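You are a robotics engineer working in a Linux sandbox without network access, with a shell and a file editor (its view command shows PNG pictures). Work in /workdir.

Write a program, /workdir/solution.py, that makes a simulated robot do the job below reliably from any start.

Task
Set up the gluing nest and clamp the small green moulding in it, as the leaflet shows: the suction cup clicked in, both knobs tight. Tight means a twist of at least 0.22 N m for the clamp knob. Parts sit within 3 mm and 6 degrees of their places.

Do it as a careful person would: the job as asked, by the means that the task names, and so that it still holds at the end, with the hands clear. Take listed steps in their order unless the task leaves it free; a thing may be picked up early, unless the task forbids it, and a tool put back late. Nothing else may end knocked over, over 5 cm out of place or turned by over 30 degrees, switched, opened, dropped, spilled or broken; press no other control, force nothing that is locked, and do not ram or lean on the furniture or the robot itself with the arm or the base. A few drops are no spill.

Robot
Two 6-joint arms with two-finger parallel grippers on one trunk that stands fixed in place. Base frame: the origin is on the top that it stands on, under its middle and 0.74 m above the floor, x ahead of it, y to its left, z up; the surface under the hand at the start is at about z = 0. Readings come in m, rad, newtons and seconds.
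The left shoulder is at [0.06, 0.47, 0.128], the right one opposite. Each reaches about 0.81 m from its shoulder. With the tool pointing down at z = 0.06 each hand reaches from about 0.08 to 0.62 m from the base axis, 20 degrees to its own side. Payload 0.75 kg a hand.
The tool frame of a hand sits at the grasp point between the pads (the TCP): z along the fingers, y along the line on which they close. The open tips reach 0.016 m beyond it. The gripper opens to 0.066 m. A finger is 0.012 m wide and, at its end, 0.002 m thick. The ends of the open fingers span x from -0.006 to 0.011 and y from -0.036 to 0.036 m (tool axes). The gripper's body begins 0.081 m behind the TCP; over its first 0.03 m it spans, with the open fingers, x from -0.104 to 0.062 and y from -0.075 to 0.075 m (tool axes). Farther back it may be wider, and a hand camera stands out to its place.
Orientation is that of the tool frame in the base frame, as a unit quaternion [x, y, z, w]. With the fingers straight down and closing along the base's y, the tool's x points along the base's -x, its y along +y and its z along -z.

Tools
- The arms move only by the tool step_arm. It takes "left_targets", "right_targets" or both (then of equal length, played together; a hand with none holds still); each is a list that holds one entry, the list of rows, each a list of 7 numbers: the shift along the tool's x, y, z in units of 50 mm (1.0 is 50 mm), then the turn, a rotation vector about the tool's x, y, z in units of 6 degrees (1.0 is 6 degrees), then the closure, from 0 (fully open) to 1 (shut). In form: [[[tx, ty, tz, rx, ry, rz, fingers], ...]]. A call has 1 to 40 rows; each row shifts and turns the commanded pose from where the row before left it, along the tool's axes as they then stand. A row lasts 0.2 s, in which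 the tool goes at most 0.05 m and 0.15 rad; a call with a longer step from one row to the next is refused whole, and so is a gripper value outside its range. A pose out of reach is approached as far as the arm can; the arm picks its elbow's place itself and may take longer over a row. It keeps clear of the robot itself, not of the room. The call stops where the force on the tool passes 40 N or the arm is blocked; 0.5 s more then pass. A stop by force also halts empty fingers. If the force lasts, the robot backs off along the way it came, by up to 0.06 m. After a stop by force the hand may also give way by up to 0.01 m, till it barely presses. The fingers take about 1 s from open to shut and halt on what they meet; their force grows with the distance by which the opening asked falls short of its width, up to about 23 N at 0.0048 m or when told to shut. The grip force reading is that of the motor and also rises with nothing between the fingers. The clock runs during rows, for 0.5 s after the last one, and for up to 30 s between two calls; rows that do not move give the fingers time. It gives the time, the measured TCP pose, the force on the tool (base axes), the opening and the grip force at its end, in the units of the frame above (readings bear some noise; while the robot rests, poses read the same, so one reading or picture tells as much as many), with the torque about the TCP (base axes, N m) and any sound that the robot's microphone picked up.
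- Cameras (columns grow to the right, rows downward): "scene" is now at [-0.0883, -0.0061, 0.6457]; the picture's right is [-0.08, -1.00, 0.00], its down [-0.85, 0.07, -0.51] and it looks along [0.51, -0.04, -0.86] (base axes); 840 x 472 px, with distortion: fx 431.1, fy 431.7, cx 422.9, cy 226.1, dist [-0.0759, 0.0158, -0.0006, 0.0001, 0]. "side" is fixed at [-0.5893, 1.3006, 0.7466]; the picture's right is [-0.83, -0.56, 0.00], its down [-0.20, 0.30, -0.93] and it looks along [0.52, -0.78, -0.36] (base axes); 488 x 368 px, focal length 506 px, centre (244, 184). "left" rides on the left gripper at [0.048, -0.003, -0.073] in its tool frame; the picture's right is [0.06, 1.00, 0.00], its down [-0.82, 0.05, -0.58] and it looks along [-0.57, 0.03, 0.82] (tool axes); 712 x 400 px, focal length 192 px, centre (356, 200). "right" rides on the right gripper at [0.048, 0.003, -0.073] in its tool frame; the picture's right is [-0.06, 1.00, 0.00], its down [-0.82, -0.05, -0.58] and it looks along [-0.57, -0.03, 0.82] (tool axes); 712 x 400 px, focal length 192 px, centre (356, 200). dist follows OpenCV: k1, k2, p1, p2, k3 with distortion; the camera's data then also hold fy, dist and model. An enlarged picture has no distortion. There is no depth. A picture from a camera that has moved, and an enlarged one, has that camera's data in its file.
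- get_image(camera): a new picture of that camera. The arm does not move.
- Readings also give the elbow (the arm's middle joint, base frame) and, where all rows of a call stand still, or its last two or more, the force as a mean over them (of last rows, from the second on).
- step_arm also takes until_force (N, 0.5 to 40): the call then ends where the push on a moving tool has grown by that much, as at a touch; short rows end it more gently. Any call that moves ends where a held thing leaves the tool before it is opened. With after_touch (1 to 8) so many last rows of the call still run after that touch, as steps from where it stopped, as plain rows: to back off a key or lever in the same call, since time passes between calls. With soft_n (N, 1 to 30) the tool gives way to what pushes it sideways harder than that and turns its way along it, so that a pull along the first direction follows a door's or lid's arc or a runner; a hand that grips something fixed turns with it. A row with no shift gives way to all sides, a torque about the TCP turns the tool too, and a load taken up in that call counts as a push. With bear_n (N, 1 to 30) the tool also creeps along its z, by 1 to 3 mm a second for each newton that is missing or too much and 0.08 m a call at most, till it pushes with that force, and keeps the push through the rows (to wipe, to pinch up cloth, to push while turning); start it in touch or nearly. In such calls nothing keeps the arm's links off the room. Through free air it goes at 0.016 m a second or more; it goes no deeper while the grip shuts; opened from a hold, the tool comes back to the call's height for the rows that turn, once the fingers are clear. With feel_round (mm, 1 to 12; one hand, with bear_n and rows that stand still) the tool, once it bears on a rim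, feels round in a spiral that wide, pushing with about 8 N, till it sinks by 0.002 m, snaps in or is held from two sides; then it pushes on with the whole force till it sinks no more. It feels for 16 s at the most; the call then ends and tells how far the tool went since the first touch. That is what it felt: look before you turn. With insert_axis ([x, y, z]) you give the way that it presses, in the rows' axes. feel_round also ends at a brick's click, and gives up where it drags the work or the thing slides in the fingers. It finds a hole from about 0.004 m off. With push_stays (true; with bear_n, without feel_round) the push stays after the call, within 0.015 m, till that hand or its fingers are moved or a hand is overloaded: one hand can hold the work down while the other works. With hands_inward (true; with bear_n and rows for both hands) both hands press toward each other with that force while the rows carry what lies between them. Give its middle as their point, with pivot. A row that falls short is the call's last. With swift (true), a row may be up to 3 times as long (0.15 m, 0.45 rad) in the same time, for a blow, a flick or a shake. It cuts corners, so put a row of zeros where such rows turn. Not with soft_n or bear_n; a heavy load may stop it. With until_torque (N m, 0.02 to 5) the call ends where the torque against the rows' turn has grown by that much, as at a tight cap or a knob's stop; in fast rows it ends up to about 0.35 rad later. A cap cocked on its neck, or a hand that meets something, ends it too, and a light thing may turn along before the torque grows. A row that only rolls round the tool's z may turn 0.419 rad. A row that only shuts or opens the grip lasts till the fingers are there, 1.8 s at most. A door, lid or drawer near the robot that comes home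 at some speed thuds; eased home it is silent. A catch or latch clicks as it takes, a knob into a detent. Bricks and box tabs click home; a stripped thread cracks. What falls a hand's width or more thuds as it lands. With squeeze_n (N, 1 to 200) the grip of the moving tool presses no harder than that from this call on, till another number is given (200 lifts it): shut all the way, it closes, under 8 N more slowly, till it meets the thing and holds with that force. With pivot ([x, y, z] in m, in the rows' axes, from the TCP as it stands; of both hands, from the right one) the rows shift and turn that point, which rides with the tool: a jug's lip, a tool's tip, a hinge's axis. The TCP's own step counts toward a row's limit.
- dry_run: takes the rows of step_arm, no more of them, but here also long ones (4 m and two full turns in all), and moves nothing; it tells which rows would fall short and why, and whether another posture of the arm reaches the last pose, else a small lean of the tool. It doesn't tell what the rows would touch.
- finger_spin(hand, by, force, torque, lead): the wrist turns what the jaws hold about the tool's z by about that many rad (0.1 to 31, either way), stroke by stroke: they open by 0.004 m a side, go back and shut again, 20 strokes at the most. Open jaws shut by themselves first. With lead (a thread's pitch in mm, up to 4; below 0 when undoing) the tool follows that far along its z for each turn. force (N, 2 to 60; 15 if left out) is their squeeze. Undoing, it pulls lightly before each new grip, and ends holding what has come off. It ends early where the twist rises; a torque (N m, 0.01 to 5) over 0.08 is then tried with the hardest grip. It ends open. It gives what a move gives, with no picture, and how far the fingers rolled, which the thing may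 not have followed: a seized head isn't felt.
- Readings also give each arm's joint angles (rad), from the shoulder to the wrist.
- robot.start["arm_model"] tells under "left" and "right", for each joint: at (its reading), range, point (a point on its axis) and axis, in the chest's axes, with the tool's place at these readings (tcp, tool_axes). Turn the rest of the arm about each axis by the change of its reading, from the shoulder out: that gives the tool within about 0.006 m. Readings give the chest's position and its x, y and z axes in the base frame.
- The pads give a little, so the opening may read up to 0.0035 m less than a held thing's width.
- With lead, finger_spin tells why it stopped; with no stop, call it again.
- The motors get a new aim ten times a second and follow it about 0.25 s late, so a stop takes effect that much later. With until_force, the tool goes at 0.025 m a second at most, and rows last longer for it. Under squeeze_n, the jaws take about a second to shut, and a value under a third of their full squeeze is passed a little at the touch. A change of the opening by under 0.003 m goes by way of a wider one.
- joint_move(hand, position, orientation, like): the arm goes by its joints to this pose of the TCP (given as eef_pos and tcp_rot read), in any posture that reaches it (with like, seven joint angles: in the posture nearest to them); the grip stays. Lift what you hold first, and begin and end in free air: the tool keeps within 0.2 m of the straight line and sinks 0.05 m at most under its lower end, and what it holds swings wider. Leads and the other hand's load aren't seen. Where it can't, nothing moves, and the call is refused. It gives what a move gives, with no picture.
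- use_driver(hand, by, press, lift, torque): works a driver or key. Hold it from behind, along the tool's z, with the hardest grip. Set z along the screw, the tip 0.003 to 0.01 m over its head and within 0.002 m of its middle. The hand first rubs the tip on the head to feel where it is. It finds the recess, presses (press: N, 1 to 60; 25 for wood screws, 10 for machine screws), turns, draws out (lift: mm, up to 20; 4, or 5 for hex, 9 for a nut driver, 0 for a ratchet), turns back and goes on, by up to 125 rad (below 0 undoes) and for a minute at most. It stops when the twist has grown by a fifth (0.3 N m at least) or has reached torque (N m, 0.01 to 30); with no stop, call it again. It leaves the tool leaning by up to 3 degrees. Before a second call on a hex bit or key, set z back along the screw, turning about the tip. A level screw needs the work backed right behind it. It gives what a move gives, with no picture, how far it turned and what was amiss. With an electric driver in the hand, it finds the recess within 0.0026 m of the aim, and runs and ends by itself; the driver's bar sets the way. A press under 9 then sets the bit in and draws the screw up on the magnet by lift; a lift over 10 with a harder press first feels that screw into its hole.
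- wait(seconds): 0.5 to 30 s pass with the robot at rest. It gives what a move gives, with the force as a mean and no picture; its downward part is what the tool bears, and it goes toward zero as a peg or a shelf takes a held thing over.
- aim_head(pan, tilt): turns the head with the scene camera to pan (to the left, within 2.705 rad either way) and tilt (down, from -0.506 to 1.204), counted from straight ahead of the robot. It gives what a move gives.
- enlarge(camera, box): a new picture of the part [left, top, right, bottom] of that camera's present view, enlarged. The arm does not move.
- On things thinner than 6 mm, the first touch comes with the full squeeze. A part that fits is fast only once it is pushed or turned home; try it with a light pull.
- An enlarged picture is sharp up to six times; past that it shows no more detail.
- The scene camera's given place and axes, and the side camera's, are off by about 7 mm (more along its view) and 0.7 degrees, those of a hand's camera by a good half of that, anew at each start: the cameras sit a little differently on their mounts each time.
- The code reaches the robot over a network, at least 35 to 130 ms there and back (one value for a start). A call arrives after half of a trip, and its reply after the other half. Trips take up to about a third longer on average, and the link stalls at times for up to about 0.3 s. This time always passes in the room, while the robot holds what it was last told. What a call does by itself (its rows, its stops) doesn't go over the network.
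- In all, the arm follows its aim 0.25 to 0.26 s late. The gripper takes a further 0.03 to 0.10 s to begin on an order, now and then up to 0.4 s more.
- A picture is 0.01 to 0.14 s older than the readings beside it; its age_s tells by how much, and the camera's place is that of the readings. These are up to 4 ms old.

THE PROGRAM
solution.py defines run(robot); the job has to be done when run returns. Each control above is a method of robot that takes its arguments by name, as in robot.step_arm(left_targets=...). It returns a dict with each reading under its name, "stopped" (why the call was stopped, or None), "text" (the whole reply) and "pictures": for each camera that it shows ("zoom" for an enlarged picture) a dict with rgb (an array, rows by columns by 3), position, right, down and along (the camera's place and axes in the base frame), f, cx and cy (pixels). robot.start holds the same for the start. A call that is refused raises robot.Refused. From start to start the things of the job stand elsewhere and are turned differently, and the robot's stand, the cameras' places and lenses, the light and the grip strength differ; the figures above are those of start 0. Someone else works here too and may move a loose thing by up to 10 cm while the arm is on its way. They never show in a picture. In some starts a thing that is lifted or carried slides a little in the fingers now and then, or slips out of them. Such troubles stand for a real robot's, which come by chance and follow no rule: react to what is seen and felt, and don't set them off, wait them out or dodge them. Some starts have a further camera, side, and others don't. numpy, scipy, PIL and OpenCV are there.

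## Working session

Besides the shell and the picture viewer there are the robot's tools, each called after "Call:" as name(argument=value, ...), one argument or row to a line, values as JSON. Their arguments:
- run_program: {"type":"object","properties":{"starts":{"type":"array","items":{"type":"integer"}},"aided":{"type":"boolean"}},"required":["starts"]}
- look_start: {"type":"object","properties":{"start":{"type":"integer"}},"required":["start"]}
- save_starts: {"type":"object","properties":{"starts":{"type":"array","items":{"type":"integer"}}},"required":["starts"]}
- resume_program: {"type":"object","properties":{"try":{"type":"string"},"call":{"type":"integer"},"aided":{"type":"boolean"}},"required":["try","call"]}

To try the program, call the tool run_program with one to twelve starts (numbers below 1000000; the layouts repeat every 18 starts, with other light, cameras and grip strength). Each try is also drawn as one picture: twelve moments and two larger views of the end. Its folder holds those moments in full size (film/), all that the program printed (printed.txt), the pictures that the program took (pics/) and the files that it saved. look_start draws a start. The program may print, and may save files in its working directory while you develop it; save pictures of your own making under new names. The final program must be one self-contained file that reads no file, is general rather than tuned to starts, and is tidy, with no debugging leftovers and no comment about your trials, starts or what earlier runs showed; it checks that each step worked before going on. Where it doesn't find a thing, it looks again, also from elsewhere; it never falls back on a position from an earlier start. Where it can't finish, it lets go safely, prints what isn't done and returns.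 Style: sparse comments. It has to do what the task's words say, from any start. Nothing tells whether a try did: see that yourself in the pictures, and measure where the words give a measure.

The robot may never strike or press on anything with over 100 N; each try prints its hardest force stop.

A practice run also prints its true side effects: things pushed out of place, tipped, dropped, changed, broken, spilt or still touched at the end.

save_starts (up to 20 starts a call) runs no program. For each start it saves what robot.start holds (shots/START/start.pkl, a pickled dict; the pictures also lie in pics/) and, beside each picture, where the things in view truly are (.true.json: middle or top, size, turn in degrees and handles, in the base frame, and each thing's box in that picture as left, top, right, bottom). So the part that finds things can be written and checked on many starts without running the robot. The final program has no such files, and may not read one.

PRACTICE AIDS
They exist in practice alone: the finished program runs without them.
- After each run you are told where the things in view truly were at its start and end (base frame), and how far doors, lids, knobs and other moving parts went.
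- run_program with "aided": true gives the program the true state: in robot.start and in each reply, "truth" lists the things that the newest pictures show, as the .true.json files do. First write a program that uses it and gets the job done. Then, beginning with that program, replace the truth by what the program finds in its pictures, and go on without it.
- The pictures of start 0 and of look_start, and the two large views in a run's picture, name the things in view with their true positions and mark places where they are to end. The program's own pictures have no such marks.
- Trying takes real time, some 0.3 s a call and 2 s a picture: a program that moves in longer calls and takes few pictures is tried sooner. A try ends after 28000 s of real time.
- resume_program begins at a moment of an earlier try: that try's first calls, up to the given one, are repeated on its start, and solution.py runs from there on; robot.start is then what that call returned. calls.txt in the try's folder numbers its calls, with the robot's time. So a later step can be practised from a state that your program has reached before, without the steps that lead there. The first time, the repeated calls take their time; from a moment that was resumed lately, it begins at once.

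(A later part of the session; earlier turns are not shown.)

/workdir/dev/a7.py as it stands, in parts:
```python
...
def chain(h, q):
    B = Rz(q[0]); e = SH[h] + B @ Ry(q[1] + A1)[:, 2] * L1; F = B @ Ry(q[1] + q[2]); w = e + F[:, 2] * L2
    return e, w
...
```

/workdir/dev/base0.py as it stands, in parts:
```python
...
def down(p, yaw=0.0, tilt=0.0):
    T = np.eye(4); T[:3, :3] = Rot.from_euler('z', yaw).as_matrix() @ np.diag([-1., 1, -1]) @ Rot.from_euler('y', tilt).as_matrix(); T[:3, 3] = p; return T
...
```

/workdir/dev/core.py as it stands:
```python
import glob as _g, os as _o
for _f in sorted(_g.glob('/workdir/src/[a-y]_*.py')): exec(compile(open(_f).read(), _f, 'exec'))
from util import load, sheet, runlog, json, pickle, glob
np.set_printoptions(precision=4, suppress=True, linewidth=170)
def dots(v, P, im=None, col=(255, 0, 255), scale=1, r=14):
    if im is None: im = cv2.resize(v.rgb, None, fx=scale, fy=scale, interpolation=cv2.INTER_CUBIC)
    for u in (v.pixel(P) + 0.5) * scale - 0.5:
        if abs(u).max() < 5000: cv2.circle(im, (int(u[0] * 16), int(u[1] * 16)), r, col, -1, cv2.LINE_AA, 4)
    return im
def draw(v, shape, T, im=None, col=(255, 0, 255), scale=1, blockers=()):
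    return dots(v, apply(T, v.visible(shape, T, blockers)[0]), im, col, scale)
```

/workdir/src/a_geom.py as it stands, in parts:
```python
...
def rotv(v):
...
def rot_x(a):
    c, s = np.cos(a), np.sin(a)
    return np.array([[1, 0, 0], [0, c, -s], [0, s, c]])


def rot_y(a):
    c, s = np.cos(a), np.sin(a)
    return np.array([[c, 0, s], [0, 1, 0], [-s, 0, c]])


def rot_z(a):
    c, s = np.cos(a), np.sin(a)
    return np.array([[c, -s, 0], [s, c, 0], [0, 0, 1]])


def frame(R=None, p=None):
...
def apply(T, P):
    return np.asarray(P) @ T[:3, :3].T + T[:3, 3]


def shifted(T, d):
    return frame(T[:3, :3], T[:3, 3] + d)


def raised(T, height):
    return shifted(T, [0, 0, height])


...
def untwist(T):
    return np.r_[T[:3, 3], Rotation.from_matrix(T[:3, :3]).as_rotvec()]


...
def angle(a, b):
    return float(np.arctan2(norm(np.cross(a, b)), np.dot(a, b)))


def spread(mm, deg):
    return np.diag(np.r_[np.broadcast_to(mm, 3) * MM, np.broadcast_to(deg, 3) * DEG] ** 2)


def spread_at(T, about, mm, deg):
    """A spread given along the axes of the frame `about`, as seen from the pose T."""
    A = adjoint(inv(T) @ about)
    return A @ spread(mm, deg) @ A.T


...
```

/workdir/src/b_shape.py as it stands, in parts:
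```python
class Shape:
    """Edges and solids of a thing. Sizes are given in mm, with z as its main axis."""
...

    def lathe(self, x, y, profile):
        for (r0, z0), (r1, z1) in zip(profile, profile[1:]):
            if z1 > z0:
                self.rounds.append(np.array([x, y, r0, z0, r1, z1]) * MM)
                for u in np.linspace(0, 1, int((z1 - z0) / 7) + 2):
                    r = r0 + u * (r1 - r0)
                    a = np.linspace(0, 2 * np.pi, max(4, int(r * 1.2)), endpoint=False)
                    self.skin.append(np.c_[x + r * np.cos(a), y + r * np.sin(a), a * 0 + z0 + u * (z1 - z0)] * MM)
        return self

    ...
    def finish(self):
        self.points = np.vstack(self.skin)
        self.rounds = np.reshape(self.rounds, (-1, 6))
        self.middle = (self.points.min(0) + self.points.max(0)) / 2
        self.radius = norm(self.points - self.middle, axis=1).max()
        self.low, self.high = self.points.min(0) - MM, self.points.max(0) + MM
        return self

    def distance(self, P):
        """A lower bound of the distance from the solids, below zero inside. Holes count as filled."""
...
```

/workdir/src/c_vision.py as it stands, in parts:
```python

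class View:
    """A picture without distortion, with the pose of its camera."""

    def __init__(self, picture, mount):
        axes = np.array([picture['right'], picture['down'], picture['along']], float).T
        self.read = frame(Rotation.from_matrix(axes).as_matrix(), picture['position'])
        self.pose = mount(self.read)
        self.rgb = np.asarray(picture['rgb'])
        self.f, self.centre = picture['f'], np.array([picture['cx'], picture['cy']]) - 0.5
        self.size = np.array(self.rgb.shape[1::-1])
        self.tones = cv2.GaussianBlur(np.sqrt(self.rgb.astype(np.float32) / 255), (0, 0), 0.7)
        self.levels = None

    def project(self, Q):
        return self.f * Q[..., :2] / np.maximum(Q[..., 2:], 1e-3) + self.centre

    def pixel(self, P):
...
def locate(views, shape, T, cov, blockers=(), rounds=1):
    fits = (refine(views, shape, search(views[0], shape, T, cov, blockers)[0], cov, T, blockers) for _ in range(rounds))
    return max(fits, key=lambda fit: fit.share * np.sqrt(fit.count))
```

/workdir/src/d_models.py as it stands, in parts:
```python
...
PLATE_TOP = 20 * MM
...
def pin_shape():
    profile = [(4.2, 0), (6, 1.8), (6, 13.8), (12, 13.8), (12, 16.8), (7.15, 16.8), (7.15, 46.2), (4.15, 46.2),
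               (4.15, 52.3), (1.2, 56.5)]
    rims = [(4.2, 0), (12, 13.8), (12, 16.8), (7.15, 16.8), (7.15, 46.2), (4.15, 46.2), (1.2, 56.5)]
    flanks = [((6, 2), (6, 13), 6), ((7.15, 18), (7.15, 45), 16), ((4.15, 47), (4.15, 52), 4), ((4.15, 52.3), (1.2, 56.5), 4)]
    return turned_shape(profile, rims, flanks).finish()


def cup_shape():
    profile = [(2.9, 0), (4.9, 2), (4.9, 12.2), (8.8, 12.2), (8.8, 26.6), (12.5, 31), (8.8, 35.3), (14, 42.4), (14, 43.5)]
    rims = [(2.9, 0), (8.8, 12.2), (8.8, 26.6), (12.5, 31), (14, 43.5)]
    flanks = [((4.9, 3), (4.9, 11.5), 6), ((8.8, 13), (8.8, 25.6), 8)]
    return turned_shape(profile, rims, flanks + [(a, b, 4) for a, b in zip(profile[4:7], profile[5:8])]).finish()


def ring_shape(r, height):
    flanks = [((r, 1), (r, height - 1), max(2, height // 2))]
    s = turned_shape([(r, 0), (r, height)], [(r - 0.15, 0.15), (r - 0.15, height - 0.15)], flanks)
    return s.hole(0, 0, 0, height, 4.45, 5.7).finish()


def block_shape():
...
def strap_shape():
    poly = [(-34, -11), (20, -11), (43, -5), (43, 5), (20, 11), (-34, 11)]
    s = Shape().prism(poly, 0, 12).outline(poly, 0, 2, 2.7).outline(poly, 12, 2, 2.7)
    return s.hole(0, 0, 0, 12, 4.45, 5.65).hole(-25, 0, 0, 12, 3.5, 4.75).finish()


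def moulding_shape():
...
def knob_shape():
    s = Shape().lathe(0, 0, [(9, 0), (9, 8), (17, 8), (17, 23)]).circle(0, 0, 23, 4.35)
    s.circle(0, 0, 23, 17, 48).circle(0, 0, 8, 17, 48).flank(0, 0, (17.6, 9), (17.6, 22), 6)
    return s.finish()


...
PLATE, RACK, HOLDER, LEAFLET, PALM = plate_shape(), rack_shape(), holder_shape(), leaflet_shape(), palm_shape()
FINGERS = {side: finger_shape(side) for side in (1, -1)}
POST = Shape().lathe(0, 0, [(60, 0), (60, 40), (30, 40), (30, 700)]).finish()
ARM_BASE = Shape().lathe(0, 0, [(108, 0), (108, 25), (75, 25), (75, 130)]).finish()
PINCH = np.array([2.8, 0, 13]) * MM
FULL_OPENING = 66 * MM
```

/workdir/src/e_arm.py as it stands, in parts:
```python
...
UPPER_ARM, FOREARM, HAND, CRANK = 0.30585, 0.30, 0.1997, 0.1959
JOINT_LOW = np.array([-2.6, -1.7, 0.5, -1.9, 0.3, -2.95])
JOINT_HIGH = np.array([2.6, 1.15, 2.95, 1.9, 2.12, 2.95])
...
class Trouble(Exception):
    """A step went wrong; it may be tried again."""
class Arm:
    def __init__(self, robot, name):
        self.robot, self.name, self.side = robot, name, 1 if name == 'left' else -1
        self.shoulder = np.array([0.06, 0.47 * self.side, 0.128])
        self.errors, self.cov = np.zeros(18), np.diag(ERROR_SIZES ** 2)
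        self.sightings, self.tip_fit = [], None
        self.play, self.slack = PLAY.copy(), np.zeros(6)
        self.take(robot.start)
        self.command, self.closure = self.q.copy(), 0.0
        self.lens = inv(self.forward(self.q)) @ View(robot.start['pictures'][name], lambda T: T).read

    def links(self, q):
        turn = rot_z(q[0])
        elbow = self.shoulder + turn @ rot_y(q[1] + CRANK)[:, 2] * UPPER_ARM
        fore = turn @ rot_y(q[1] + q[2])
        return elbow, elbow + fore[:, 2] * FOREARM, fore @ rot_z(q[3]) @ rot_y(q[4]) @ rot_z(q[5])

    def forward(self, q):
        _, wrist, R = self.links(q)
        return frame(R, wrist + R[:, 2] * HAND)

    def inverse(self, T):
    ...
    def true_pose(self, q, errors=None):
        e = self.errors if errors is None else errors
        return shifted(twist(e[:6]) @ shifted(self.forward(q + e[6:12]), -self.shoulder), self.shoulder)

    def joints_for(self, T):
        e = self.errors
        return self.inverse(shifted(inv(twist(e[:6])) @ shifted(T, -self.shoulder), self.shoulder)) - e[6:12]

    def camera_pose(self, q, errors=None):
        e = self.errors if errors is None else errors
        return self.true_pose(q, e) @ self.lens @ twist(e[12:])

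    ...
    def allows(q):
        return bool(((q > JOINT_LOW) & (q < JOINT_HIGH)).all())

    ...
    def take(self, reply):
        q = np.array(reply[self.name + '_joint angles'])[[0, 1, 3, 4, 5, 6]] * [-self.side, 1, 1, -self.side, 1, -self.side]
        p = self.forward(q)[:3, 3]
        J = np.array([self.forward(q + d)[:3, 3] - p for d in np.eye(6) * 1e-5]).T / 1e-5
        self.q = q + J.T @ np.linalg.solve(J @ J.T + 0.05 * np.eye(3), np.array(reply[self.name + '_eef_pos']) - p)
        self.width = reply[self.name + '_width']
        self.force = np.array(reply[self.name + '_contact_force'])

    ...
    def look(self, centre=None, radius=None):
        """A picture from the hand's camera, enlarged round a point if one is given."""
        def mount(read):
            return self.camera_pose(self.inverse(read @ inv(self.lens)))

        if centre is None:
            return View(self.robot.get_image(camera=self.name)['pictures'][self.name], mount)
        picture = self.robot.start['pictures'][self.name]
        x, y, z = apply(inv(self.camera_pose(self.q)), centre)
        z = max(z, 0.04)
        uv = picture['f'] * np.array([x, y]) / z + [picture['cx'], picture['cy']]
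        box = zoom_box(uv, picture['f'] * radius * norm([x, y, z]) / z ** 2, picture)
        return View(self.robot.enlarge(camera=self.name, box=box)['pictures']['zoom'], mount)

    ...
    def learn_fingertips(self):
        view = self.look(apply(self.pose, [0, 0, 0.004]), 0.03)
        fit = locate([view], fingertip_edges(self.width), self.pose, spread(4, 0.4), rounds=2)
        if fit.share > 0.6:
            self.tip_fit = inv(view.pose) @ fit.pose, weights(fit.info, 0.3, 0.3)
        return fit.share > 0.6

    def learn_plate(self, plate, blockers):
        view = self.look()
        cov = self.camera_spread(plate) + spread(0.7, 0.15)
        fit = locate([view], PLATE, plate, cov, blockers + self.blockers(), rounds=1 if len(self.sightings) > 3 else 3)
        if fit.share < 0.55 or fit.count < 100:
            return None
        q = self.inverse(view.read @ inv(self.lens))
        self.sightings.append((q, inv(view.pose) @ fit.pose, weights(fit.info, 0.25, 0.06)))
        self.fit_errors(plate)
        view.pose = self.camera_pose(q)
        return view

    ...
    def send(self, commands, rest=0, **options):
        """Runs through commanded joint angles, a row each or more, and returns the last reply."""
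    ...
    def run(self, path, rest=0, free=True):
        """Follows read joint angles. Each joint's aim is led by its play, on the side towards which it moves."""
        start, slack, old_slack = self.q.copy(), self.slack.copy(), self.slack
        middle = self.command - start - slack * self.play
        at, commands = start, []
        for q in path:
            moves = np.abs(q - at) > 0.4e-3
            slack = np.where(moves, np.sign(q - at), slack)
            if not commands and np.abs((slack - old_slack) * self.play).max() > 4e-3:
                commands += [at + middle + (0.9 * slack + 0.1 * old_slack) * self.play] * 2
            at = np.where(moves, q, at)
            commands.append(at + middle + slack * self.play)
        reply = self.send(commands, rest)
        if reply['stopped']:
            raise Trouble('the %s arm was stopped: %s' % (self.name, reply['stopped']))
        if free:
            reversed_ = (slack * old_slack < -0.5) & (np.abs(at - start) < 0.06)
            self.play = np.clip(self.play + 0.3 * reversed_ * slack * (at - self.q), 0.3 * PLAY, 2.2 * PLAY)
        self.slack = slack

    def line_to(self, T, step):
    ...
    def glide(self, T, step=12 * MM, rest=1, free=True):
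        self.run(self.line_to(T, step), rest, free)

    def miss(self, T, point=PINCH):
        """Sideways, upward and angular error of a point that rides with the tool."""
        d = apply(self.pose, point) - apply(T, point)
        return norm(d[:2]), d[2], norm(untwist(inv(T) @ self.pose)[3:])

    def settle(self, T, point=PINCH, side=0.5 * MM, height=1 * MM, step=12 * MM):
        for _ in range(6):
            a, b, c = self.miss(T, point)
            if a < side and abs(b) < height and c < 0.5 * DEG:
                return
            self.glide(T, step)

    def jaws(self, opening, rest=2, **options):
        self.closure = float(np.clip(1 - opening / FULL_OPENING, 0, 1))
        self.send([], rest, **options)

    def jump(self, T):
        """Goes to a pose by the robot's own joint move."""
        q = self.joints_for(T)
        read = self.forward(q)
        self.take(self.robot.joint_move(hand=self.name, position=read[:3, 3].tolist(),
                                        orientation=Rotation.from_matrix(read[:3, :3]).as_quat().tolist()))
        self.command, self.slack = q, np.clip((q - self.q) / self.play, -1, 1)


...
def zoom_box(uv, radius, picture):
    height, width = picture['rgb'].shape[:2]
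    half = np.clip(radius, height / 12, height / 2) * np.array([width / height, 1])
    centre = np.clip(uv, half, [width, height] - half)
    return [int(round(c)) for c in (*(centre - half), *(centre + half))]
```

```bash
cd /workdir/src; python3 - <<'EOF'
s = open('e_arm.py').read()
s = s.replace('''        def mount(read):
            return self.camera_pose(self.inverse(read @ inv(self.lens)))

        if centre is None:
            return View(self.robot.get_image(camera=self.name)['pictures'][self.name], mount)
        picture = self.robot.start['pictures'][self.name]
        x, y, z = apply(inv(self.camera_pose(self.q)), centre)
''', '''        camera, picture = self.camera_pose(self.q), self.robot.start['pictures'][self.name]
        if centre is None:
            return View(self.robot.get_image(camera=self.name)['pictures'][self.name], camera)
        x, y, z = apply(inv(camera), centre)
''').replace("['zoom'], mount)", "['zoom'], camera)")
s = s.replace("View(robot.start['pictures'][name], lambda T: T).read", "given_pose(robot.start['pictures'][name])")
s = s.replace('''        q = self.inverse(view.read @ inv(self.lens))
        self.sightings.append((q, ''', '''        self.sightings.append((self.q.copy(), ''').replace("view.pose = self.camera_pose(q)", "view.pose = self.camera_pose(self.q)")
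open('e_arm.py', 'w').write(s)
s = open('c_vision.py').read()
s = s.replace('''class View:
    """A picture without distortion, with the pose of its camera."""

    def __init__(self, picture, mount):
        axes = np.array([picture['right'], picture['down'], picture['along']], float).T
        self.read = frame(Rotation.from_matrix(axes).as_matrix(), picture['position'])
        self.pose = mount(self.read)
        self.rgb = np.asarray(picture['rgb'])
''', '''def given_pose(picture):
    axes = np.array([picture['right'], picture['down'], picture['along']], float).T
    return frame(Rotation.from_matrix(axes).as_matrix(), picture['position'])


class View:
    """A picture without distortion, with the pose of its camera."""

    def __init__(self, picture, pose):
        self.pose, self.rgb = pose, np.asarray(picture['rgb'])
''')
open('c_vision.py', 'w').write(s)
EOF
cat > f_parts.py <<'EOF'


class Kind:
    """A sort of part: its shape, the turns that map it on itself, how it can rest and where it can be gripped."""

    def __init__(self, name, shape, grips, entry, is_round=True, flips=(), lying=()):
        self.name, self.shape, self.is_round, self.entry = name, shape, is_round, entry * MM
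        self.height = shape.points[:, 2].max()
        self.centre = np.array([0, 0, self.height / 2])
        self.twins = [np.eye(4)] + [frame(R, self.centre - R @ self.centre) for R in flips]
        self.rests = [frame(R, [0, 0, -(shape.points @ R[2]).min()]) for R in (np.eye(3), *lying)]
        self.grasps = []
        for point, turn, width, cost in grips:
            for roll, tilt in itertools.product([0] if is_round else [0, np.pi], np.arange(-170, 181, 10) * DEG):
                R = rot_z(turn * DEG + roll) @ DOWN @ rot_y(tilt)
                grasp = Grasp(frame(R, np.array(point) * MM - R @ PINCH), width * MM, cost)
                if min(gap(f, T, shape, np.eye(4)) for f, T in fingers_at(grasp.pose, grasp.width)) > -0.9 * MM:
                    self.grasps.append(grasp)

    def variants(self, T):
        """All poses that put the part where T does."""
        turns = np.arange(0, 360, 15) * DEG if self.is_round else [0]
        if self.is_round and abs(T[2, 2]) < 0.95:
            level = np.arctan2(T[2, 1], T[2, 0])
            turns = [level + k * np.pi + d * DEG for k in (0, 1) for d in (0, -12, 12)]
        return [T @ frame(rot_z(a)) @ twin for a in turns for twin in self.twins]

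    def nearest(self, T, like):
        """The pose that puts the part where T does and is turned the most as `like` is."""
        poses = [T @ twin for twin in self.twins]
        if self.is_round:
            turns = [P[:3, :3].T @ like[:3, :3] for P in poses]
            poses = [P @ frame(rot_z(np.arctan2(R[1, 0] - R[0, 1], R[0, 0] + R[1, 1]))) for P, R in zip(poses, turns)]
        return max(poses, key=lambda P: np.trace(P[:3, :3].T @ like[:3, :3]))

    def apart(self, A, B):
        """Distance and angle between two poses of the part."""
        A = self.nearest(A, B)
        return norm(apply(A, self.centre) - apply(B, self.centre)), norm(untwist(inv(A) @ B)[3:])


class Grasp:
    def __init__(self, pose, width, cost):
        self.pose, self.width, self.cost = pose, width, cost


class Part:
    def __init__(self, kind, pose):
        self.kind, self.pose, self.seat = kind, pose, None

    @property
    def centre(self):
        return apply(self.pose, self.kind.centre)

    @property
    def body(self):
        return self.kind.shape, self.pose


def fingers_at(T, opening):
    return [(FINGERS[side], T @ frame(p=[0, side * opening / 2, 0])) for side in (1, -1)]


def gap(a, A, b, B, reach=0.03):
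    """The room between the shapes a and b at the poses A and B, up to `reach`."""
    if norm(apply(A, a.middle) - apply(B, b.middle)) > a.radius + b.radius + reach:
        return reach
    rel, least = inv(B) @ A, reach
    for points, solid in ((apply(rel, a.points), b), (apply(inv(rel), b.points), a)):
        points = points[((points > solid.low - reach) & (points < solid.high + reach)).all(1)]
        if len(points):
            least = min(least, solid.distance(points).min())
    return least


HALF_TURNS = rot_x(np.pi), rot_y(np.pi), rot_z(np.pi)
CUP = Kind('suction cup', cup_shape(), [((0, 0, 31), 0, 26, 0)], 0, lying=[rot_y(80.2 * DEG), rot_y(np.pi)])
BLOCK = Kind('rest block', block_shape(), [((0, 0, 20), 0, 16, 0), ((0, 0, 20), 90, 40, 0.2)], 12, False, HALF_TURNS,
             [rot_x(np.pi / 2), rot_y(np.pi / 2)])
PIN = Kind('nest pin', pin_shape(), [((0, 0, 31), 0, 14.3, 0), ((0, 0, 39), 0, 14.3, 0.3)], 0, lying=[rot_y(99.4 * DEG)])
MOULDING = Kind('moulding', moulding_shape(), [((0, 0, 11), a, 18, 0) for a in range(0, 180, 15)], 42.5, False)
SPACER = Kind('spacer', ring_shape(10, 35), [((0, 0, 23), 0, 20, 0)], 65.7, True, HALF_TURNS[1:2], [rot_y(np.pi / 2)])
STRAP = Kind('strap', strap_shape(), [((3, 0, 6), 0, 22, 0)], 65.7, False, HALF_TURNS[:1], [rot_x(np.pi / 2)])
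WASHER = Kind('washer', ring_shape(12, 5), [((0, 0, 3), 0, 24, 0)], 65.7, True, HALF_TURNS[1:2])
KNOB = Kind('knob', knob_shape(), [((0, 0, 14), 0, 35, 0)], 65.7, lying=[rot_y(np.pi), rot_y(np.pi / 2)])


def seat(x, y, z, turn=0):
    return frame(rot_z(turn * DEG), np.array([x, y, z]) * MM)


# The leaflet's steps: a kind and its seats on the plate.
STEPS = [(CUP, [seat(0, 0, -12)]),
         (BLOCK, [seat(0, 48, 0), seat(0, -48, 0)]),
         (PIN, [seat(42, -45, -14), seat(-42, -45, -14), seat(-42, 45, -14)]),
         (MOULDING, [seat(0, 0, 32)]),
         (SPACER, [seat(0, 90, 0), seat(0, -90, 0)]),
         (STRAP, [seat(0, 90, 35, -90), seat(0, -90, 35, 90)]),
         (WASHER, [seat(0, 90, 47), seat(0, -90, 47)]),
         (KNOB, [seat(0, 90, 52), seat(0, -90, 52)])]
EOF
cat > g_plan.py <<'EOF'


FOREARM_SHAPE = Shape().lathe(0, 0, [(38, -30), (38, 330)]).finish()


class Room:
    """What stands where, and ways through it."""

    def __init__(self, plate):
        self.plate, self.parts = plate, []
        floor = raised(plate, -PLATE_TOP)
        self.rack, self.holder = floor @ seat(140, 268, 0), floor @ seat(140, -220, 0)
        self.leaflet = floor @ seat(185, 0, 0)

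    def fixtures(self):
        bases = [(ARM_BASE, seat(60, y, 0)) for y in (470, -470)]
        return [(PLATE, self.plate), (RACK, self.rack), (HOLDER, self.holder), (LEAFLET, self.leaflet), (POST, seat(-20, 0, 0))] + bases

    def bodies(self, without=None):
        return self.fixtures() + [part.body for part in self.parts if part is not without]

    def blockers(self, without=None):
        return [part.body for part in self.parts if part is not without]

    def clearance(self, bodies, without=None, reach=0.03):
        others = self.bodies(without)
        centres = np.array([apply(T, shape.middle) for shape, T in others])
        radii = np.array([shape.radius for shape, _ in others])
        least = reach
        for shape, T in bodies:
            for k in np.flatnonzero(norm(centres - apply(T, shape.middle), axis=1) < radii + shape.radius + least):
                least = min(least, gap(shape, T, *others[k], max(least, 0)))
        return least

    def arm_clearance(self, arm, q, reach=0.03):
        elbow, wrist, _ = arm.links(q)
        axis = (wrist - elbow) / FOREARM
        fore = frame(rotv(np.cross(UP, axis) * angle(UP, axis) / norm(axis[:2])), elbow)
        palm = arm.true_pose(q)
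        return min(self.clearance([(PALM, palm), (FOREARM_SHAPE, fore)], reach=reach), lowest(PALM, palm))

    def pose_cost(self, arm, T, rise):
        """How awkward it is for the arm to go down to T from `rise` above it, the room aside."""
        if T[2, 2] > -0.42 or abs(T[2, 1]) > 0.25:
            return np.inf
        cost = (np.arccos(-T[2, 2]) / (32 * DEG)) ** 2 + 8 * abs(T[2, 1])
        for pose in (T, raised(T, rise)):
            q = arm.joints_for(pose)
            if not arm.allows(q):
                return np.inf
            cost += (np.maximum(0.3 - np.minimum(q - JOINT_LOW, JOINT_HIGH - q), 0) ** 2).sum() * 6 + 0.01 * q[5] ** 2
        return cost

    def room_cost(self, arm, T, width, part):
        """The cost of the hand's tightness at T, and how far the jaws may open there."""
        palm = self.arm_clearance(arm, arm.joints_for(T), 0.02)
        floor = min(lowest(*finger) for finger in fingers_at(T, width))
        if palm < 0.006 or floor < -0.5 * MM:
            return np.inf, None
        best = np.inf, None
        for spare, cost in ((0.016, 0), (0.009, 0.4)):
            opening = min(width + spare, FULL_OPENING)
            free = min(self.clearance(fingers_at(T, w), part, 0.008) for w in (opening, width))
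            if free > 0.3 * MM:
                best = min(best, (cost + 1.5 * (1 - free / 0.008) ** 2 + 1.5 * (1 - palm / 0.02) ** 2, opening))
            if best[0] < 0.4:
                break
        return best

    def best_pose(self, arm, part, grasp, poses, rise, limit):
        best = limit, None, None
        for cost, k in sorted((self.pose_cost(arm, P @ grasp.pose, rise), k) for k, P in enumerate(poses)):
            if cost >= best[0] - 0.02:
                break
            extra, opening = self.room_cost(arm, poses[k] @ grasp.pose, grasp.width, part)
            if cost + extra < best[0]:
                best = cost + extra, poses[k], opening
        return best

    def plan(self, arms, part, start, goal, rise, limit=14.0, fits=None):
        """The best way to take the part at `start` and set it down at `goal` in one grasp."""
        kind, best = part.kind, None
        starts, goals = kind.variants(start), kind.variants(goal)
        options = []
        for arm, grasp in itertools.product(arms, kind.grasps):
            if fits is None or fits(grasp):
                take = min(self.pose_cost(arm, P @ grasp.pose, TAKE_RISE) for P in starts)
                give = min(self.pose_cost(arm, P @ grasp.pose, rise) for P in goals) if take < limit else np.inf
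                options.append((grasp.cost + take + give, give, len(options), arm, grasp))
        for bound, give, _, arm, grasp in sorted(options):
            if bound >= limit - 0.02:
                break
            take, taken, opening = self.best_pose(arm, part, grasp, starts, TAKE_RISE, limit - give - grasp.cost)
            if taken is not None:
                give, given, release = self.best_pose(arm, part, grasp, goals, rise, limit - take - grasp.cost)
                if given is not None:
                    limit = grasp.cost + take + give
                    best = Plan(limit, arm, grasp, taken, opening, given, release)
        return best

    def route(self, arm, goal, held=None):
        """Joint angles along a free way to the pose `goal`: up, across, if need be drawn in, and down."""
        ends = arm.q, arm.joints_for(goal)
        if not arm.allows(ends[1]):
            raise Trouble('out of the %s arm\'s reach' % arm.name)
        part, in_hand = held or (None, None)

        def room_at(q):
            T = arm.true_pose(q)
            bodies = fingers_at(T, max(arm.width, (1 - arm.closure) * FULL_OPENING))
            bodies += [(part.kind.shape, T @ in_hand)] if part else []
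            return min(self.clearance(bodies, part, 0.02), self.arm_clearance(arm, q, 0.02), *(lowest(*b) for b in bodies))

        def lifted(q, height, radius):
            T = arm.true_pose(q)
            T = raised(T, max(height - T[2, 3], 0))
            out = T[:3, 3] - T[:3, 2] * HAND - arm.shoulder
            span = norm(out[:2])
            most = min(radius, np.sqrt(max(0.585 ** 2 - out[2] ** 2, 0.01)))
            return arm.joints_for(shifted(T, np.r_[out[:2], 0] / span * min(most - span, 0)))

        floor = [min(room_at(q), 0.018) - MM for q in ends]
        for height, radius in itertools.chain([(0, 1)], itertools.product((0.09, 0.13, 0.17, 0.22, 0.3), (1, 0.45, 0.33))):
            corners = [ends[0], lifted(ends[0], height, 1), lifted(ends[0], height, radius),
                       lifted(ends[1], height, radius), lifted(ends[1], height, 1), ends[1]]
            corners[1:-1] = [np.clip(q, JOINT_LOW, JOINT_HIGH) for q in corners[1:-1]]
            path, free = [], True
            for k, (a, b) in enumerate(zip(corners, corners[1:])):
                step = untwist(inv(arm.forward(a)) @ arm.forward(b))
                size = max(norm(step[:3]) / 0.035, norm(step[3:]) / 0.13, np.abs(b - a).max() / 0.15)
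                if size > 0.05:
                    leg = list(np.linspace(a, b, int(size) + 2)[1:])
                    needed = {0: floor[0], 4: floor[1]}.get(k, 0.017 if height else min(floor))
                    free = free and all(room_at(q) >= needed for q in leg)
                    path += leg + leg[-1:] * (k < 4)
            if free and (height or norm(goal[:3, 3] - arm.pose[:3, 3]) < 0.04 or min(floor) > 0.0165):
                return path + [ends[1]]
        raise Trouble('no free way for the %s arm' % arm.name)


class Plan:
    def __init__(self, cost, arm, grasp, start, opening, goal, release):
        self.cost, self.arm, self.grasp = cost, arm, grasp
        self.start, self.opening, self.goal, self.release = start, opening, goal, release


TAKE_RISE = 0.05


def lowest(shape, T):
    return (shape.points @ T[2, :3]).min() + T[2, 3]
EOF
cd ../dev; time python3 -c "
from core import *
for k,_ in STEPS: print(k.name, len(k.grasps), len(k.shape.points), [int(round(np.degrees(np.arctan2(g.pose[0,2], -g.pose[2,2])))) for g in k.grasps][:40])
print(len(PLATE.points), len(PALM.points), len(FINGERS[1].points), len(LEAFLET.points), len(POST.points), len(ARM_BASE.points), len(FOREARM_SHAPE.points))
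"
```

```text
suction cup 36 185 [170, 160, 150, 140, 130, 120, 110, 100, 90, 80, 70, 60, 50, 40, 30, 20, 10, 0, -10, -20, -30, -40, -50, -60, -70, -80, -90, -100, -110, -120, -130, -140, -150, -160, -170, -180]
rest block 144 120 [170, 160, 150, 140, 130, 120, 110, 100, 90, 80, 70, 60, 50, 40, 30, 20, 10, 0, -10, -20, -30, -40, -50, -60, -70, -80, -90, -100, -110, -120, -130, -140, -150, -160, -170, -180, -170, -160, -150, -140]
nest pin 56 125 [120, 110, 100, 90, 80, 70, 60, 50, 40, 30, 20, 10, 0, -10, -20, -30, -40, -50, -60, -70, -80, -90, -100, -110, -120, -130, 150, 140, 130, 120, 110, 100, 90, 80, 70, 60, 50, 40, 30, 20]
moulding 363 216 [80, 70, 60, 50, 40, 30, 20, 10, 0, -10, -20, -30, -40, -50, -60, -70, -70, -60, -50, -40, -30, -20, -10, 0, 10, 20, 30, 40, 50, 60, 70, 69, 59, 49, 39, 29, 19, 10, 0, -10]
spacer 36 84 [170, 160, 150, 140, 130, 120, 110, 100, 90, 80, 70, 60, 50, 40, 30, 20, 10, 0, -10, -20, -30, -40, -50, -60, -70, -80, -90, -100, -110, -120, -130, -140, -150, -160, -170, -180]
strap 72 90 [170, 160, 150, 140, 130, 120, 110, 100, 90, 80, 70, 60, 50, 40, 30, 20, 10, 0, -10, -20, -30, -40, -50, -60, -70, -80, -90, -100, -110, -120, -130, -140, -150, -160, -170, -180, -170, -160, -150, -140]
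washer 36 28 [170, 160, 150, 140, 130, 120, 110, 100, 90, 80, 70, 60, 50, 40, 30, 20, 10, 0, -10, -20, -30, -40, -50, -60, -70, -80, -90, -100, -110, -120, -130, -140, -150, -160, -170, -180]
knob 36 110 [170, 160, 150, 140, 130, 120, 110, 100, 90, 80, 70, 60, 50, 40, 30, 20, 10, 0, -10, -20, -30, -40, -50, -60, -70, -80, -90, -100, -110, -120, -130, -140, -150, -160, -170, -180]
312 379 344 128 3960 2175 2385
real	0m0.934s
user	0m0.826s
sys	0m0.132s
```

```bash
cd /workdir/src; python3 - <<'EOF'
s = open('b_shape.py').read()
s = s.replace("def lathe(self, x, y, profile):", "def lathe(self, x, y, profile, gap=6.0):").replace("int((z1 - z0) / 7) + 2", "int((z1 - z0) / gap) + 2").replace("max(4, int(r * 1.2))", "max(4, int(r * 7 / gap))")
open('b_shape.py', 'w').write(s)
s = open('d_models.py').read()
s = s.replace("(30, 700)])", "(30, 600)], 25)").replace("(75, 130)])", "(75, 130)], 25)")
open('d_models.py', 'w').write(s)
s = open('g_plan.py').read()
s = s.replace("(38, 330)])", "(38, 330)], 25)")
open('g_plan.py', 'w').write(s)
s = open('e_arm.py').read()
s = s.replace('''        self.take(self.robot.joint_move(hand=self.name, position=read[:3, 3].tolist(),
                                        orientation=Rotation.from_matrix(read[:3, :3]).as_quat().tolist()))
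''', '''        like = np.insert(q * self.signs, 2, 0).tolist()
        self.take(self.robot.joint_move(hand=self.name, position=read[:3, 3].tolist(), like=like,
                                        orientation=Rotation.from_matrix(read[:3, :3]).as_quat().tolist()))
''').replace("[[0, 1, 3, 4, 5, 6]] * [-self.side, 1, 1, -self.side, 1, -self.side]", "[[0, 1, 3, 4, 5, 6]] * self.signs")
s = s.replace("        self.errors, self.cov = np.zeros(18)", "        self.signs = np.array([-self.side, 1, 1, -self.side, 1, -self.side])\n        self.errors, self.cov = np.zeros(18)")
s = s.replace("        self.slack = slack\n", "        note('run', self.name, start=start, at=at, q=self.q, slack=slack, old=old_slack, play=self.play, cmd=self.command, free=free, n=len(commands))  #dev\n        self.slack = slack\n")
open('e_arm.py', 'w').write(s)
EOF
cat > ../dev/devlog.py <<'EOF'

import pickle, time, traceback
LOG = []
CLOCK = [0.0, 0, 0]
def note(tag, *a, **k):
    LOG.append(dict(tag=tag, a=a, t=CLOCK[0], call=CLOCK[1], pic=CLOCK[2], **{n: (v.copy() if isinstance(v, np.ndarray) else v) for n, v in k.items()}))
def say(*a):
    s = '%6.1f c%d p%d ' % tuple(CLOCK) + ' '.join(np.array2string(np.asarray(x), precision=2, suppress_small=True) if isinstance(x, (np.ndarray, tuple)) else '%.2f' % x if isinstance(x, float) else str(x) for x in a)
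    with open('say.txt', 'a') as f: f.write(s + '\n')
def dump():
    pickle.dump(LOG, open('log.pkl', 'wb'))
class Spy:
    def __init__(s, robot):
        s._r = robot; s.start = robot.start; s.Refused = robot.Refused; s.truth = {}
    def __getattr__(s, name):
        def f(**kw):
            r = getattr(s._r, name)(**kw); CLOCK[1] += 1
            if 'clock' in r: CLOCK[0] = r['clock']
            if r.get('pictures'): CLOCK[2] += 1
            note('call', name, kw=kw, r={k: v for k, v in r.items() if k != 'pictures'})
            odd = [l for l in r.get('text', '').split('\n') if not l.startswith(('clock', 'left_', 'right_', 'chest', 'head pan', 'left joints', 'right joints', 'taken', 'stops so far')) and 'times; it has' not in l]
            if odd: say('   TEXT', name, ' | '.join(odd)[:400])
            return r
        return f
EOF
cat > ../dev/x1.py <<'EOF'


def park_pose(arm):
    return frame(DOWN, [0.25, 0.5 * arm.side, 0.25])


class Job:
    def __init__(self, robot):
        self.robot = robot
        self.arms = [Arm(robot, 'left'), Arm(robot, 'right')]
        self.busy = None

    def scene_zoom(self, centre, radius):
        pic = self.scene_picture
        x, y, z = apply(inv(self.scene_fix @ given_pose(pic)), centre)
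        uv = pic['f'] * np.array([x, y]) / z + [pic['cx'], pic['cy']]
        p = self.robot.enlarge(camera='scene', box=zoom_box(uv, pic['f'] * radius / z, pic))['pictures']['zoom']
        return View(p, self.scene_fix @ given_pose(p))

    def begin(self, kinds):
        for arm in self.arms:
            arm.jump(park_pose(arm)); say('jump', (arm.command - arm.q) * 1e3)
        self.robot.aim_head(pan=0.0, tilt=1.05)
        r = self.robot.get_image(camera='scene'); self.scene_picture = r['pictures']['scene']; truth = r['truth']; self.scene_fix = np.eye(4)
        w = np.mean([t['centre'] for t in truth if 'washer' in t['name']], 0)
        guess = frame(p=[round((w[0] - 0.138) / 0.05) * 0.05 - 0.01, round((w[1] + 0.22) / 0.05) * 0.05, PLATE_TOP])
        view = self.scene_zoom(guess[:3, 3], 0.11)
        fit = locate([view], PLATE, guess, spread(10, 0.8), rounds=2); say('plate', fit.share, untwist(fit.pose) * 1e3)
        self.scene_fix = guess @ inv(fit.pose)
        room = self.room = Room(guess)
        for t in truth:
            kind = next((k for k, _ in STEPS if k.name in t['name']), None)
            if kind is None: continue
            c = np.array(t['centre']); part = Part(kind, frame(rot_z(t['yaw'] * DEG), c - kind.centre)); room.parts.append(part)
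            if kind in kinds:
                view = self.scene_zoom(c, 0.06 if kind is not MOULDING else 0.09); fits = []
                for yaw in (np.arange(0, 360, 20) if t['tilt'] > 45 else [0] if kind.is_round else [0, 90, 180, 270]):
                    rest = kind.rests[1 if t['tilt'] > 45 else 0]
                    T = frame(rot_z((t['yaw'] + yaw) * DEG)) @ rest
                    T = shifted(T, np.r_[(c - apply(T, kind.shape.middle))[:2], t['foot_top_z'][0]])
                    fits.append(locate([view], kind.shape, T, spread_at(T, frame(p=c), [6, 6, 0.5], [0.5, 0.5, 0.01 if kind.is_round and t['tilt'] < 45 else 7])))
                fit = max(fits, key=lambda f: f.share); part.pose = fit.pose
                say(kind.name, 'share', fit.share, (apply(fit.pose, kind.shape.middle) - c) * 1e3)

    def travel(self, arm, T, held=None, rest=1):
        if self.busy not in (None, arm):
            self.busy.run(self.room.route(self.busy, park_pose(self.busy)))
        self.busy = arm
        arm.run(self.room.route(arm, T, held), rest)

    def calibrate(self, arm):
        room = self.room
        say('tips', arm.learn_fingertips())
        poses = []
        while len(poses) < 25:
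            p = apply(room.plate, [RNG.uniform(-0.12, 0.04), arm.side * RNG.uniform(-0.08, 0.18), RNG.uniform(0.11, 0.15)])
            to = room.plate[:3, 3] - p
            R = rot_z(np.arctan2(to[1], to[0]) + RNG.uniform(-1.2, 1.2)) @ DOWN @ rot_y(RNG.uniform(-0.5, 0.5)) @ rot_x(RNG.uniform(-0.2, 0.2))
            T = frame(R, p)
            if room.pose_cost(arm, T, 0) < 4 and room.arm_clearance(arm, arm.joints_for(T)) > 0.025:
                seen = apply(inv(arm.camera_pose(arm.joints_for(T))), room.plate[:3, 3])
                if abs(seen[0]) < 0.9 * seen[2] and abs(seen[1]) < 0.55 * seen[2]:
                    poses.append(T)
        def doubt(T):
            q = arm.joints_for(T); p = arm.true_pose(q)[:3, 3]
            J = np.array([arm.true_pose(q, arm.errors + d)[:3, 3] - p for d in np.eye(18) * 1e-5]).T / 1e-5
            return np.sqrt(np.trace(J @ arm.cov @ J.T))
        for k in range(7):
            poses.sort(key=doubt); T = poses.pop(); d = doubt(T)
            self.travel(arm, T, rest=2)
            before = arm.pose
            ok = arm.learn_plate(room.plate, room.blockers())
            say('cal', arm.name, ok is not None, 'doubt', d * 1e3, 'moved', (arm.pose[:3, 3] - before[:3, 3]) * 1e3)
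        say('errors', arm.errors * np.repeat([1e3, 57, 57, 57, 1e3, 57], 3))

    def sight(self, arm, part, mm=4, deg=5):
        kind = part.kind
        view = arm.look(part.centre, kind.shape.radius + 0.012)
        upright = abs(part.pose[2, 2]) > 0.95
        cov = spread_at(part.pose, frame(p=part.centre), [mm, mm, 0.5], [0.6, 0.6, 0.01 if kind.is_round and upright else deg])
        return locate([view], kind.shape, part.pose, cov, self.room.blockers(part) + arm.blockers(), rounds=2)

    def take(self, part, plan):
        arm, kind = plan.arm, part.kind
        arm.closure = 1 - plan.opening / FULL_OPENING
        self.travel(arm, raised(plan.start @ plan.grasp.pose, TAKE_RISE), rest=2)
        fit = self.sight(arm, part); d = kind.apart(fit.pose, part.pose)
        say('sight', kind.name, fit.share, fit.count, d[0] * 1e3, d[1] / DEG, 'z', fit.pose[2, 3] * 1e3)
        if fit.share < 0.4: raise Trouble('not seen')
        part.pose = kind.nearest(fit.pose, plan.start)
        T = part.pose @ plan.grasp.pose
        arm.glide(raised(T, 0.03)); arm.glide(raised(T, 0.012), 8 * MM); say('  above', np.array(arm.miss(raised(T, 0.012))) * 1e3)
        arm.settle(T, side=0.8 * MM, step=5 * MM); say('  at', np.array(arm.miss(T)) * 1e3)
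        arm.jaws(0, 5)
        in_hand = inv(arm.pose) @ part.pose
        say('  width', arm.width * 1e3, 'of', plan.grasp.width * 1e3, np.array(arm.miss(T)) * 1e3)
        arm.glide(raised(arm.pose, 0.04), rest=2)
        say('  width', arm.width * 1e3)
        if arm.width < plan.grasp.width - 0.006: raise Trouble('empty')
        return self.in_hand(arm, part, in_hand)

    def in_hand(self, arm, part, held):
        kind = part.kind; T = arm.pose @ held
        view = arm.look(apply(T, kind.centre), kind.shape.radius + 0.008)
        cov = spread_at(T, arm.pose @ frame(p=PINCH), [2, 0.7, 2], [1.5, 5, 3])
        fit = locate([view], kind.shape, T, cov, arm.blockers(), rounds=2)
        new = inv(arm.pose) @ kind.nearest(fit.pose, T); P = frame(p=PINCH)
        say('  in hand', fit.share, fit.count, untwist(inv(P) @ new @ inv(held) @ P) * [1e3, 1e3, 1e3, 57, 57, 57], 'sd', np.sqrt(np.diag(np.linalg.inv(fit.info + np.linalg.inv(cov)))) * [1e3, 1e3, 1e3, 57, 57, 57])
        note('inhand', kind.name, pose=arm.pose, cam=view.pose, prior=T, fit=fit.pose, width=arm.width)
        return new if fit.share > 0.4 else held

    def give(self, part, plan, held, entry, on_plate=True):
        """entry: how far above its goal the part first meets something"""
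        arm, kind, room = plan.arm, part.kind, self.room
        goal = kind.nearest(plan.goal, plan.goal @ plan.grasp.pose @ held)
        self.travel(arm, raised(goal @ inv(held), entry + 0.016), (part, held), rest=2)
        say('  width', arm.width * 1e3)
        if arm.width < plan.grasp.width - 0.006: raise Trouble('lost')
        before = arm.pose
        ok = arm.learn_plate(room.plate, room.blockers(part) + [(kind.shape, arm.pose @ held)])
        say('  plate', ok is not None, (arm.pose[:3, 3] - before[:3, 3]) * 1e3)
        held = self.in_hand(arm, part, held)
        goal = kind.nearest(goal, arm.pose @ held); T = goal @ inv(held); tip = held[:3, 3]
        def tell(tag, h):
            d = apply(arm.pose, tip) - apply(T, tip)
            say('  ' + tag, 'want', h * 1e3, 'is', d * 1e3, 'ang', untwist(arm.pose @ inv(T))[3:] / DEG, 'F', arm.force, 'w', arm.width * 1e3)
        arm.glide(raised(T, entry + 0.008), 4 * MM); tell('hover', entry + 0.008)
        arm.settle(raised(T, entry + 0.003), tip, step=3 * MM); tell('hover', entry + 0.003)
        if kind is KNOB and on_plate:
            return self.screw(part, arm, T, entry, tell, goal)
        if entry > 0.016:
            arm.glide(raised(T, entry - 0.008), 2 * MM, free=False); tell('in', entry - 0.008)
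            if arm.miss(raised(T, entry - 0.008), tip)[1] > 0.004: raise Trouble('blocked')
            arm.glide(raised(T, 0.004), 4 * MM, free=False); tell('in', 0.004)
        arm.glide(raised(T, -0.002 if on_plate else -0.0005), 2 * MM, free=False); tell('seat', -0.002)
        if kind is CUP and on_plate:
            for k in range(5):
                arm.send([arm.inverse(raised(arm.forward(arm.command), -0.004))], 2); tell('push', k)
                if arm.force[2] > 26: break
            arm.send([arm.q.copy()], 2); arm.slack[:] = 0; tell('relax', 0)
        arm.jaws(plan.release, 4); tell('open', 0)
        part.pose = goal
        arm.glide(raised(arm.pose, 0.012), 4 * MM, rest=0); arm.glide(raised(T, max(entry, 0.03) + 0.02), rest=2)
        self.check(arm, part, goal)

    def check(self, arm, part, goal):
        kind = part.kind
        view = arm.look(part.centre, kind.shape.radius + 0.012)
        fit = locate([view], kind.shape, goal, spread([1, 1, 3], [2, 2, 0.01 if kind.is_round else 2]), self.room.blockers(part) + arm.blockers() + [(PLATE, self.room.plate)], rounds=2)
        say('  check', fit.share, fit.count, untwist(inv(goal) @ fit.pose) * [1e3, 1e3, 1e3, 57, 57, 57])

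    def screw(self, part, arm, T, entry, tell, goal):
        for h in (-0.001, -0.003, -0.005):
            arm.glide(raised(T, entry + h), 2 * MM, free=False); tell('on', entry + h)
        for k in range(6):
            r = self.robot.finger_spin(hand=arm.name, by=25.0, force=20, torque=0.3, lead=1.25); arm.take(r); tell('spin', k)
            arm.look(apply(goal, [0, 0, 0.02]), 0.04)
            if 'twist' in r['text'] or r['stopped']: break
        arm.command = arm.q.copy(); arm.slack[:] = 0
        arm.jaws(0.05, 3); part.pose = goal
        arm.glide(raised(arm.pose, 0.05), rest=2)
        self.check(arm, part, goal)

    def spots(self, part):
        room = self.room; out = []
        for x, y in itertools.product(np.arange(0.06, 0.4, 0.03), np.arange(-0.21, 0.22, 0.03)):
            T = frame(p=[x, y, 0]); free = room.clearance([(part.kind.shape, T)], part, 0.05)
            if free > 0.02 and max(norm(T[:2, 3] - a.shoulder[:2]) for a in self.arms) < 0.6:
                out.append((max(norm(T[:2, 3] - a.shoulder[:2]) for a in self.arms) - 2 * free, x, y))
        return [frame(p=[x, y, 0]) for _, x, y in sorted(out)]

    def fit_part(self, kind, seat_):
        room = self.room; goal = room.plate @ seat_; entry = kind.entry - seat_[2, 3]
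        fits = (lambda g: g.pose[2, 2] < -0.999) if kind is KNOB else None
        loose = [p for p in room.parts if p.kind is kind and p.seat is None]
        t0 = time.time()
        plans = [(room.plan(self.arms, p, p.pose, goal, entry + 0.016, fits=fits), p) for p in loose]
        plans = sorted(((pl, p) for pl, p in plans if pl), key=lambda x: x[0].cost)
        if not plans or plans[0][0].cost > 7:
            part = loose[0]; spot = self.spots(part)[0]
            plan = room.plan(self.arms, part, part.pose, spot, 0.016)
            say('TRANSFER', kind.name, plan.arm.name, plan.cost, spot[:3, 3] * 1e3)
            self.give(part, plan, self.take(part, plan), 0, False)
            plans = [(room.plan(self.arms, part, part.pose, goal, entry + 0.016, fits=fits), part)]
        plan, part = plans[0]
        say('PLAN', kind.name, plan.arm.name, plan.cost, 'tilt', np.arctan2(plan.grasp.pose[0, 2], -plan.grasp.pose[2, 2]) / DEG, 'width', plan.grasp.width * 1e3, plan.opening * 1e3, plan.release * 1e3, 'secs', time.time() - t0)
        self.give(part, plan, self.take(part, plan), entry)
        part.seat = seat_


def run(robot):
    job = Job(Spy(robot))
    try:
        job.begin([k for k, _ in TODO])
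        for arm in job.arms: job.calibrate(arm)
        for kind, seats in TODO:
            for s in seats:
                try: job.fit_part(kind, s)
                except Trouble as e:
                    say('TROUBLE', e); arm = job.busy; arm.jaws(0.05, 4); arm.glide(raised(arm.pose, 0.05))
        job.travel(job.busy, park_pose(job.busy))
    except Exception:
        say(traceback.format_exc())
    dump()
EOF
cd ../dev; cat > mk.sh <<'EOF'
#!/bin/bash
# mk.sh extra files...: development build
cd /workdir; cat src/[a-y]_*.py dev/devlog.py "$@" > solution.py; python3 -m py_compile solution.py
EOF
chmod +x mk.sh; echo "TODO = STEPS[:3]" > todo.py; ./mk.sh dev/x1.py dev/todo.py
```

```text
(no output)
```

Call:
run_program(
  starts=[0],
  aided=true,
)

```text
start 0: the program ran to its end; ended at 372 s after 211 calls; force stops 0; side effects: none; picture: runs/008_start0/film.png
truly, at the start (base frame, m): nest pin middle [0.626, 0.258, 0.028], turned 131.0 degrees; nest pin middle [0.497, 0.311, 0.028], turned -48.0 degrees; nest pin middle [0.337, 0.169, 0.028], turned 140.0 degrees; small green moulding middle [0.302, 0.339, 0.011], turned -105.0 degrees; rest block middle [0.406, -0.097, 0.016], turned -31.0 degrees; brass spacer middle [0.096, -0.073, 0.018], turned 148.0 degrees; clamp strap middle [0.624, -0.392, 0.006], turned -112.0 degrees; clamp washer middle [0.428, -0.195, 0.027], turned -90.0 degrees; rest block middle [0.442, -0.444, 0.016], turned 127.0 degrees; brass spacer middle [0.195, -0.338, 0.018], turned 94.0 degrees; clamp strap middle [0.351, -0.239, 0.006], turned -57.0 degrees; clamp washer middle [0.428, -0.245, 0.027], turned -90.0 degrees; suction cup middle [0.217, 0.211, 0.022], turned -57.0 degrees; clamp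 knob middle [0.462, -0.312, 0.012], turned -94.0 degrees; clamp knob middle [0.294, -0.546, 0.012], turned -99.0 degrees; leaflet middle [0.573, 0.013, 0.133], turned -90.0 degrees
truly, at the end (base frame, m): nest pin middle [0.246, 0.045, 0.033], turned -135.0 degrees; nest pin middle [0.33, -0.045, 0.033], turned -90.0 degrees; nest pin middle [0.246, -0.045, 0.033], turned 106.0 degrees; small green moulding middle [0.302, 0.339, 0.011], turned -105.0 degrees; rest block middle [0.288, -0.048, 0.036], turned 90.0 degrees; brass spacer middle [0.096, -0.073, 0.018], turned 148.0 degrees; clamp strap middle [0.624, -0.392, 0.006], turned -112.0 degrees; clamp washer middle [0.428, -0.195, 0.027], turned -90.0 degrees; rest block middle [0.288, 0.048, 0.036], turned -90.0 degrees; brass spacer middle [0.195, -0.338, 0.018], turned 94.0 degrees; clamp strap middle [0.351, -0.239, 0.006], turned -57.0 degrees; clamp washer middle [0.428, -0.245, 0.027], turned -90.0 degrees; suction cup middle [0.288, 0.0, 0.03], turned -75.0 degrees; clamp knob middle [0.462, -0.312, 0.012], turned -94.0 degrees; clamp knob middle [0.294, -0.546, 0.012], turned -99.0 degrees
```

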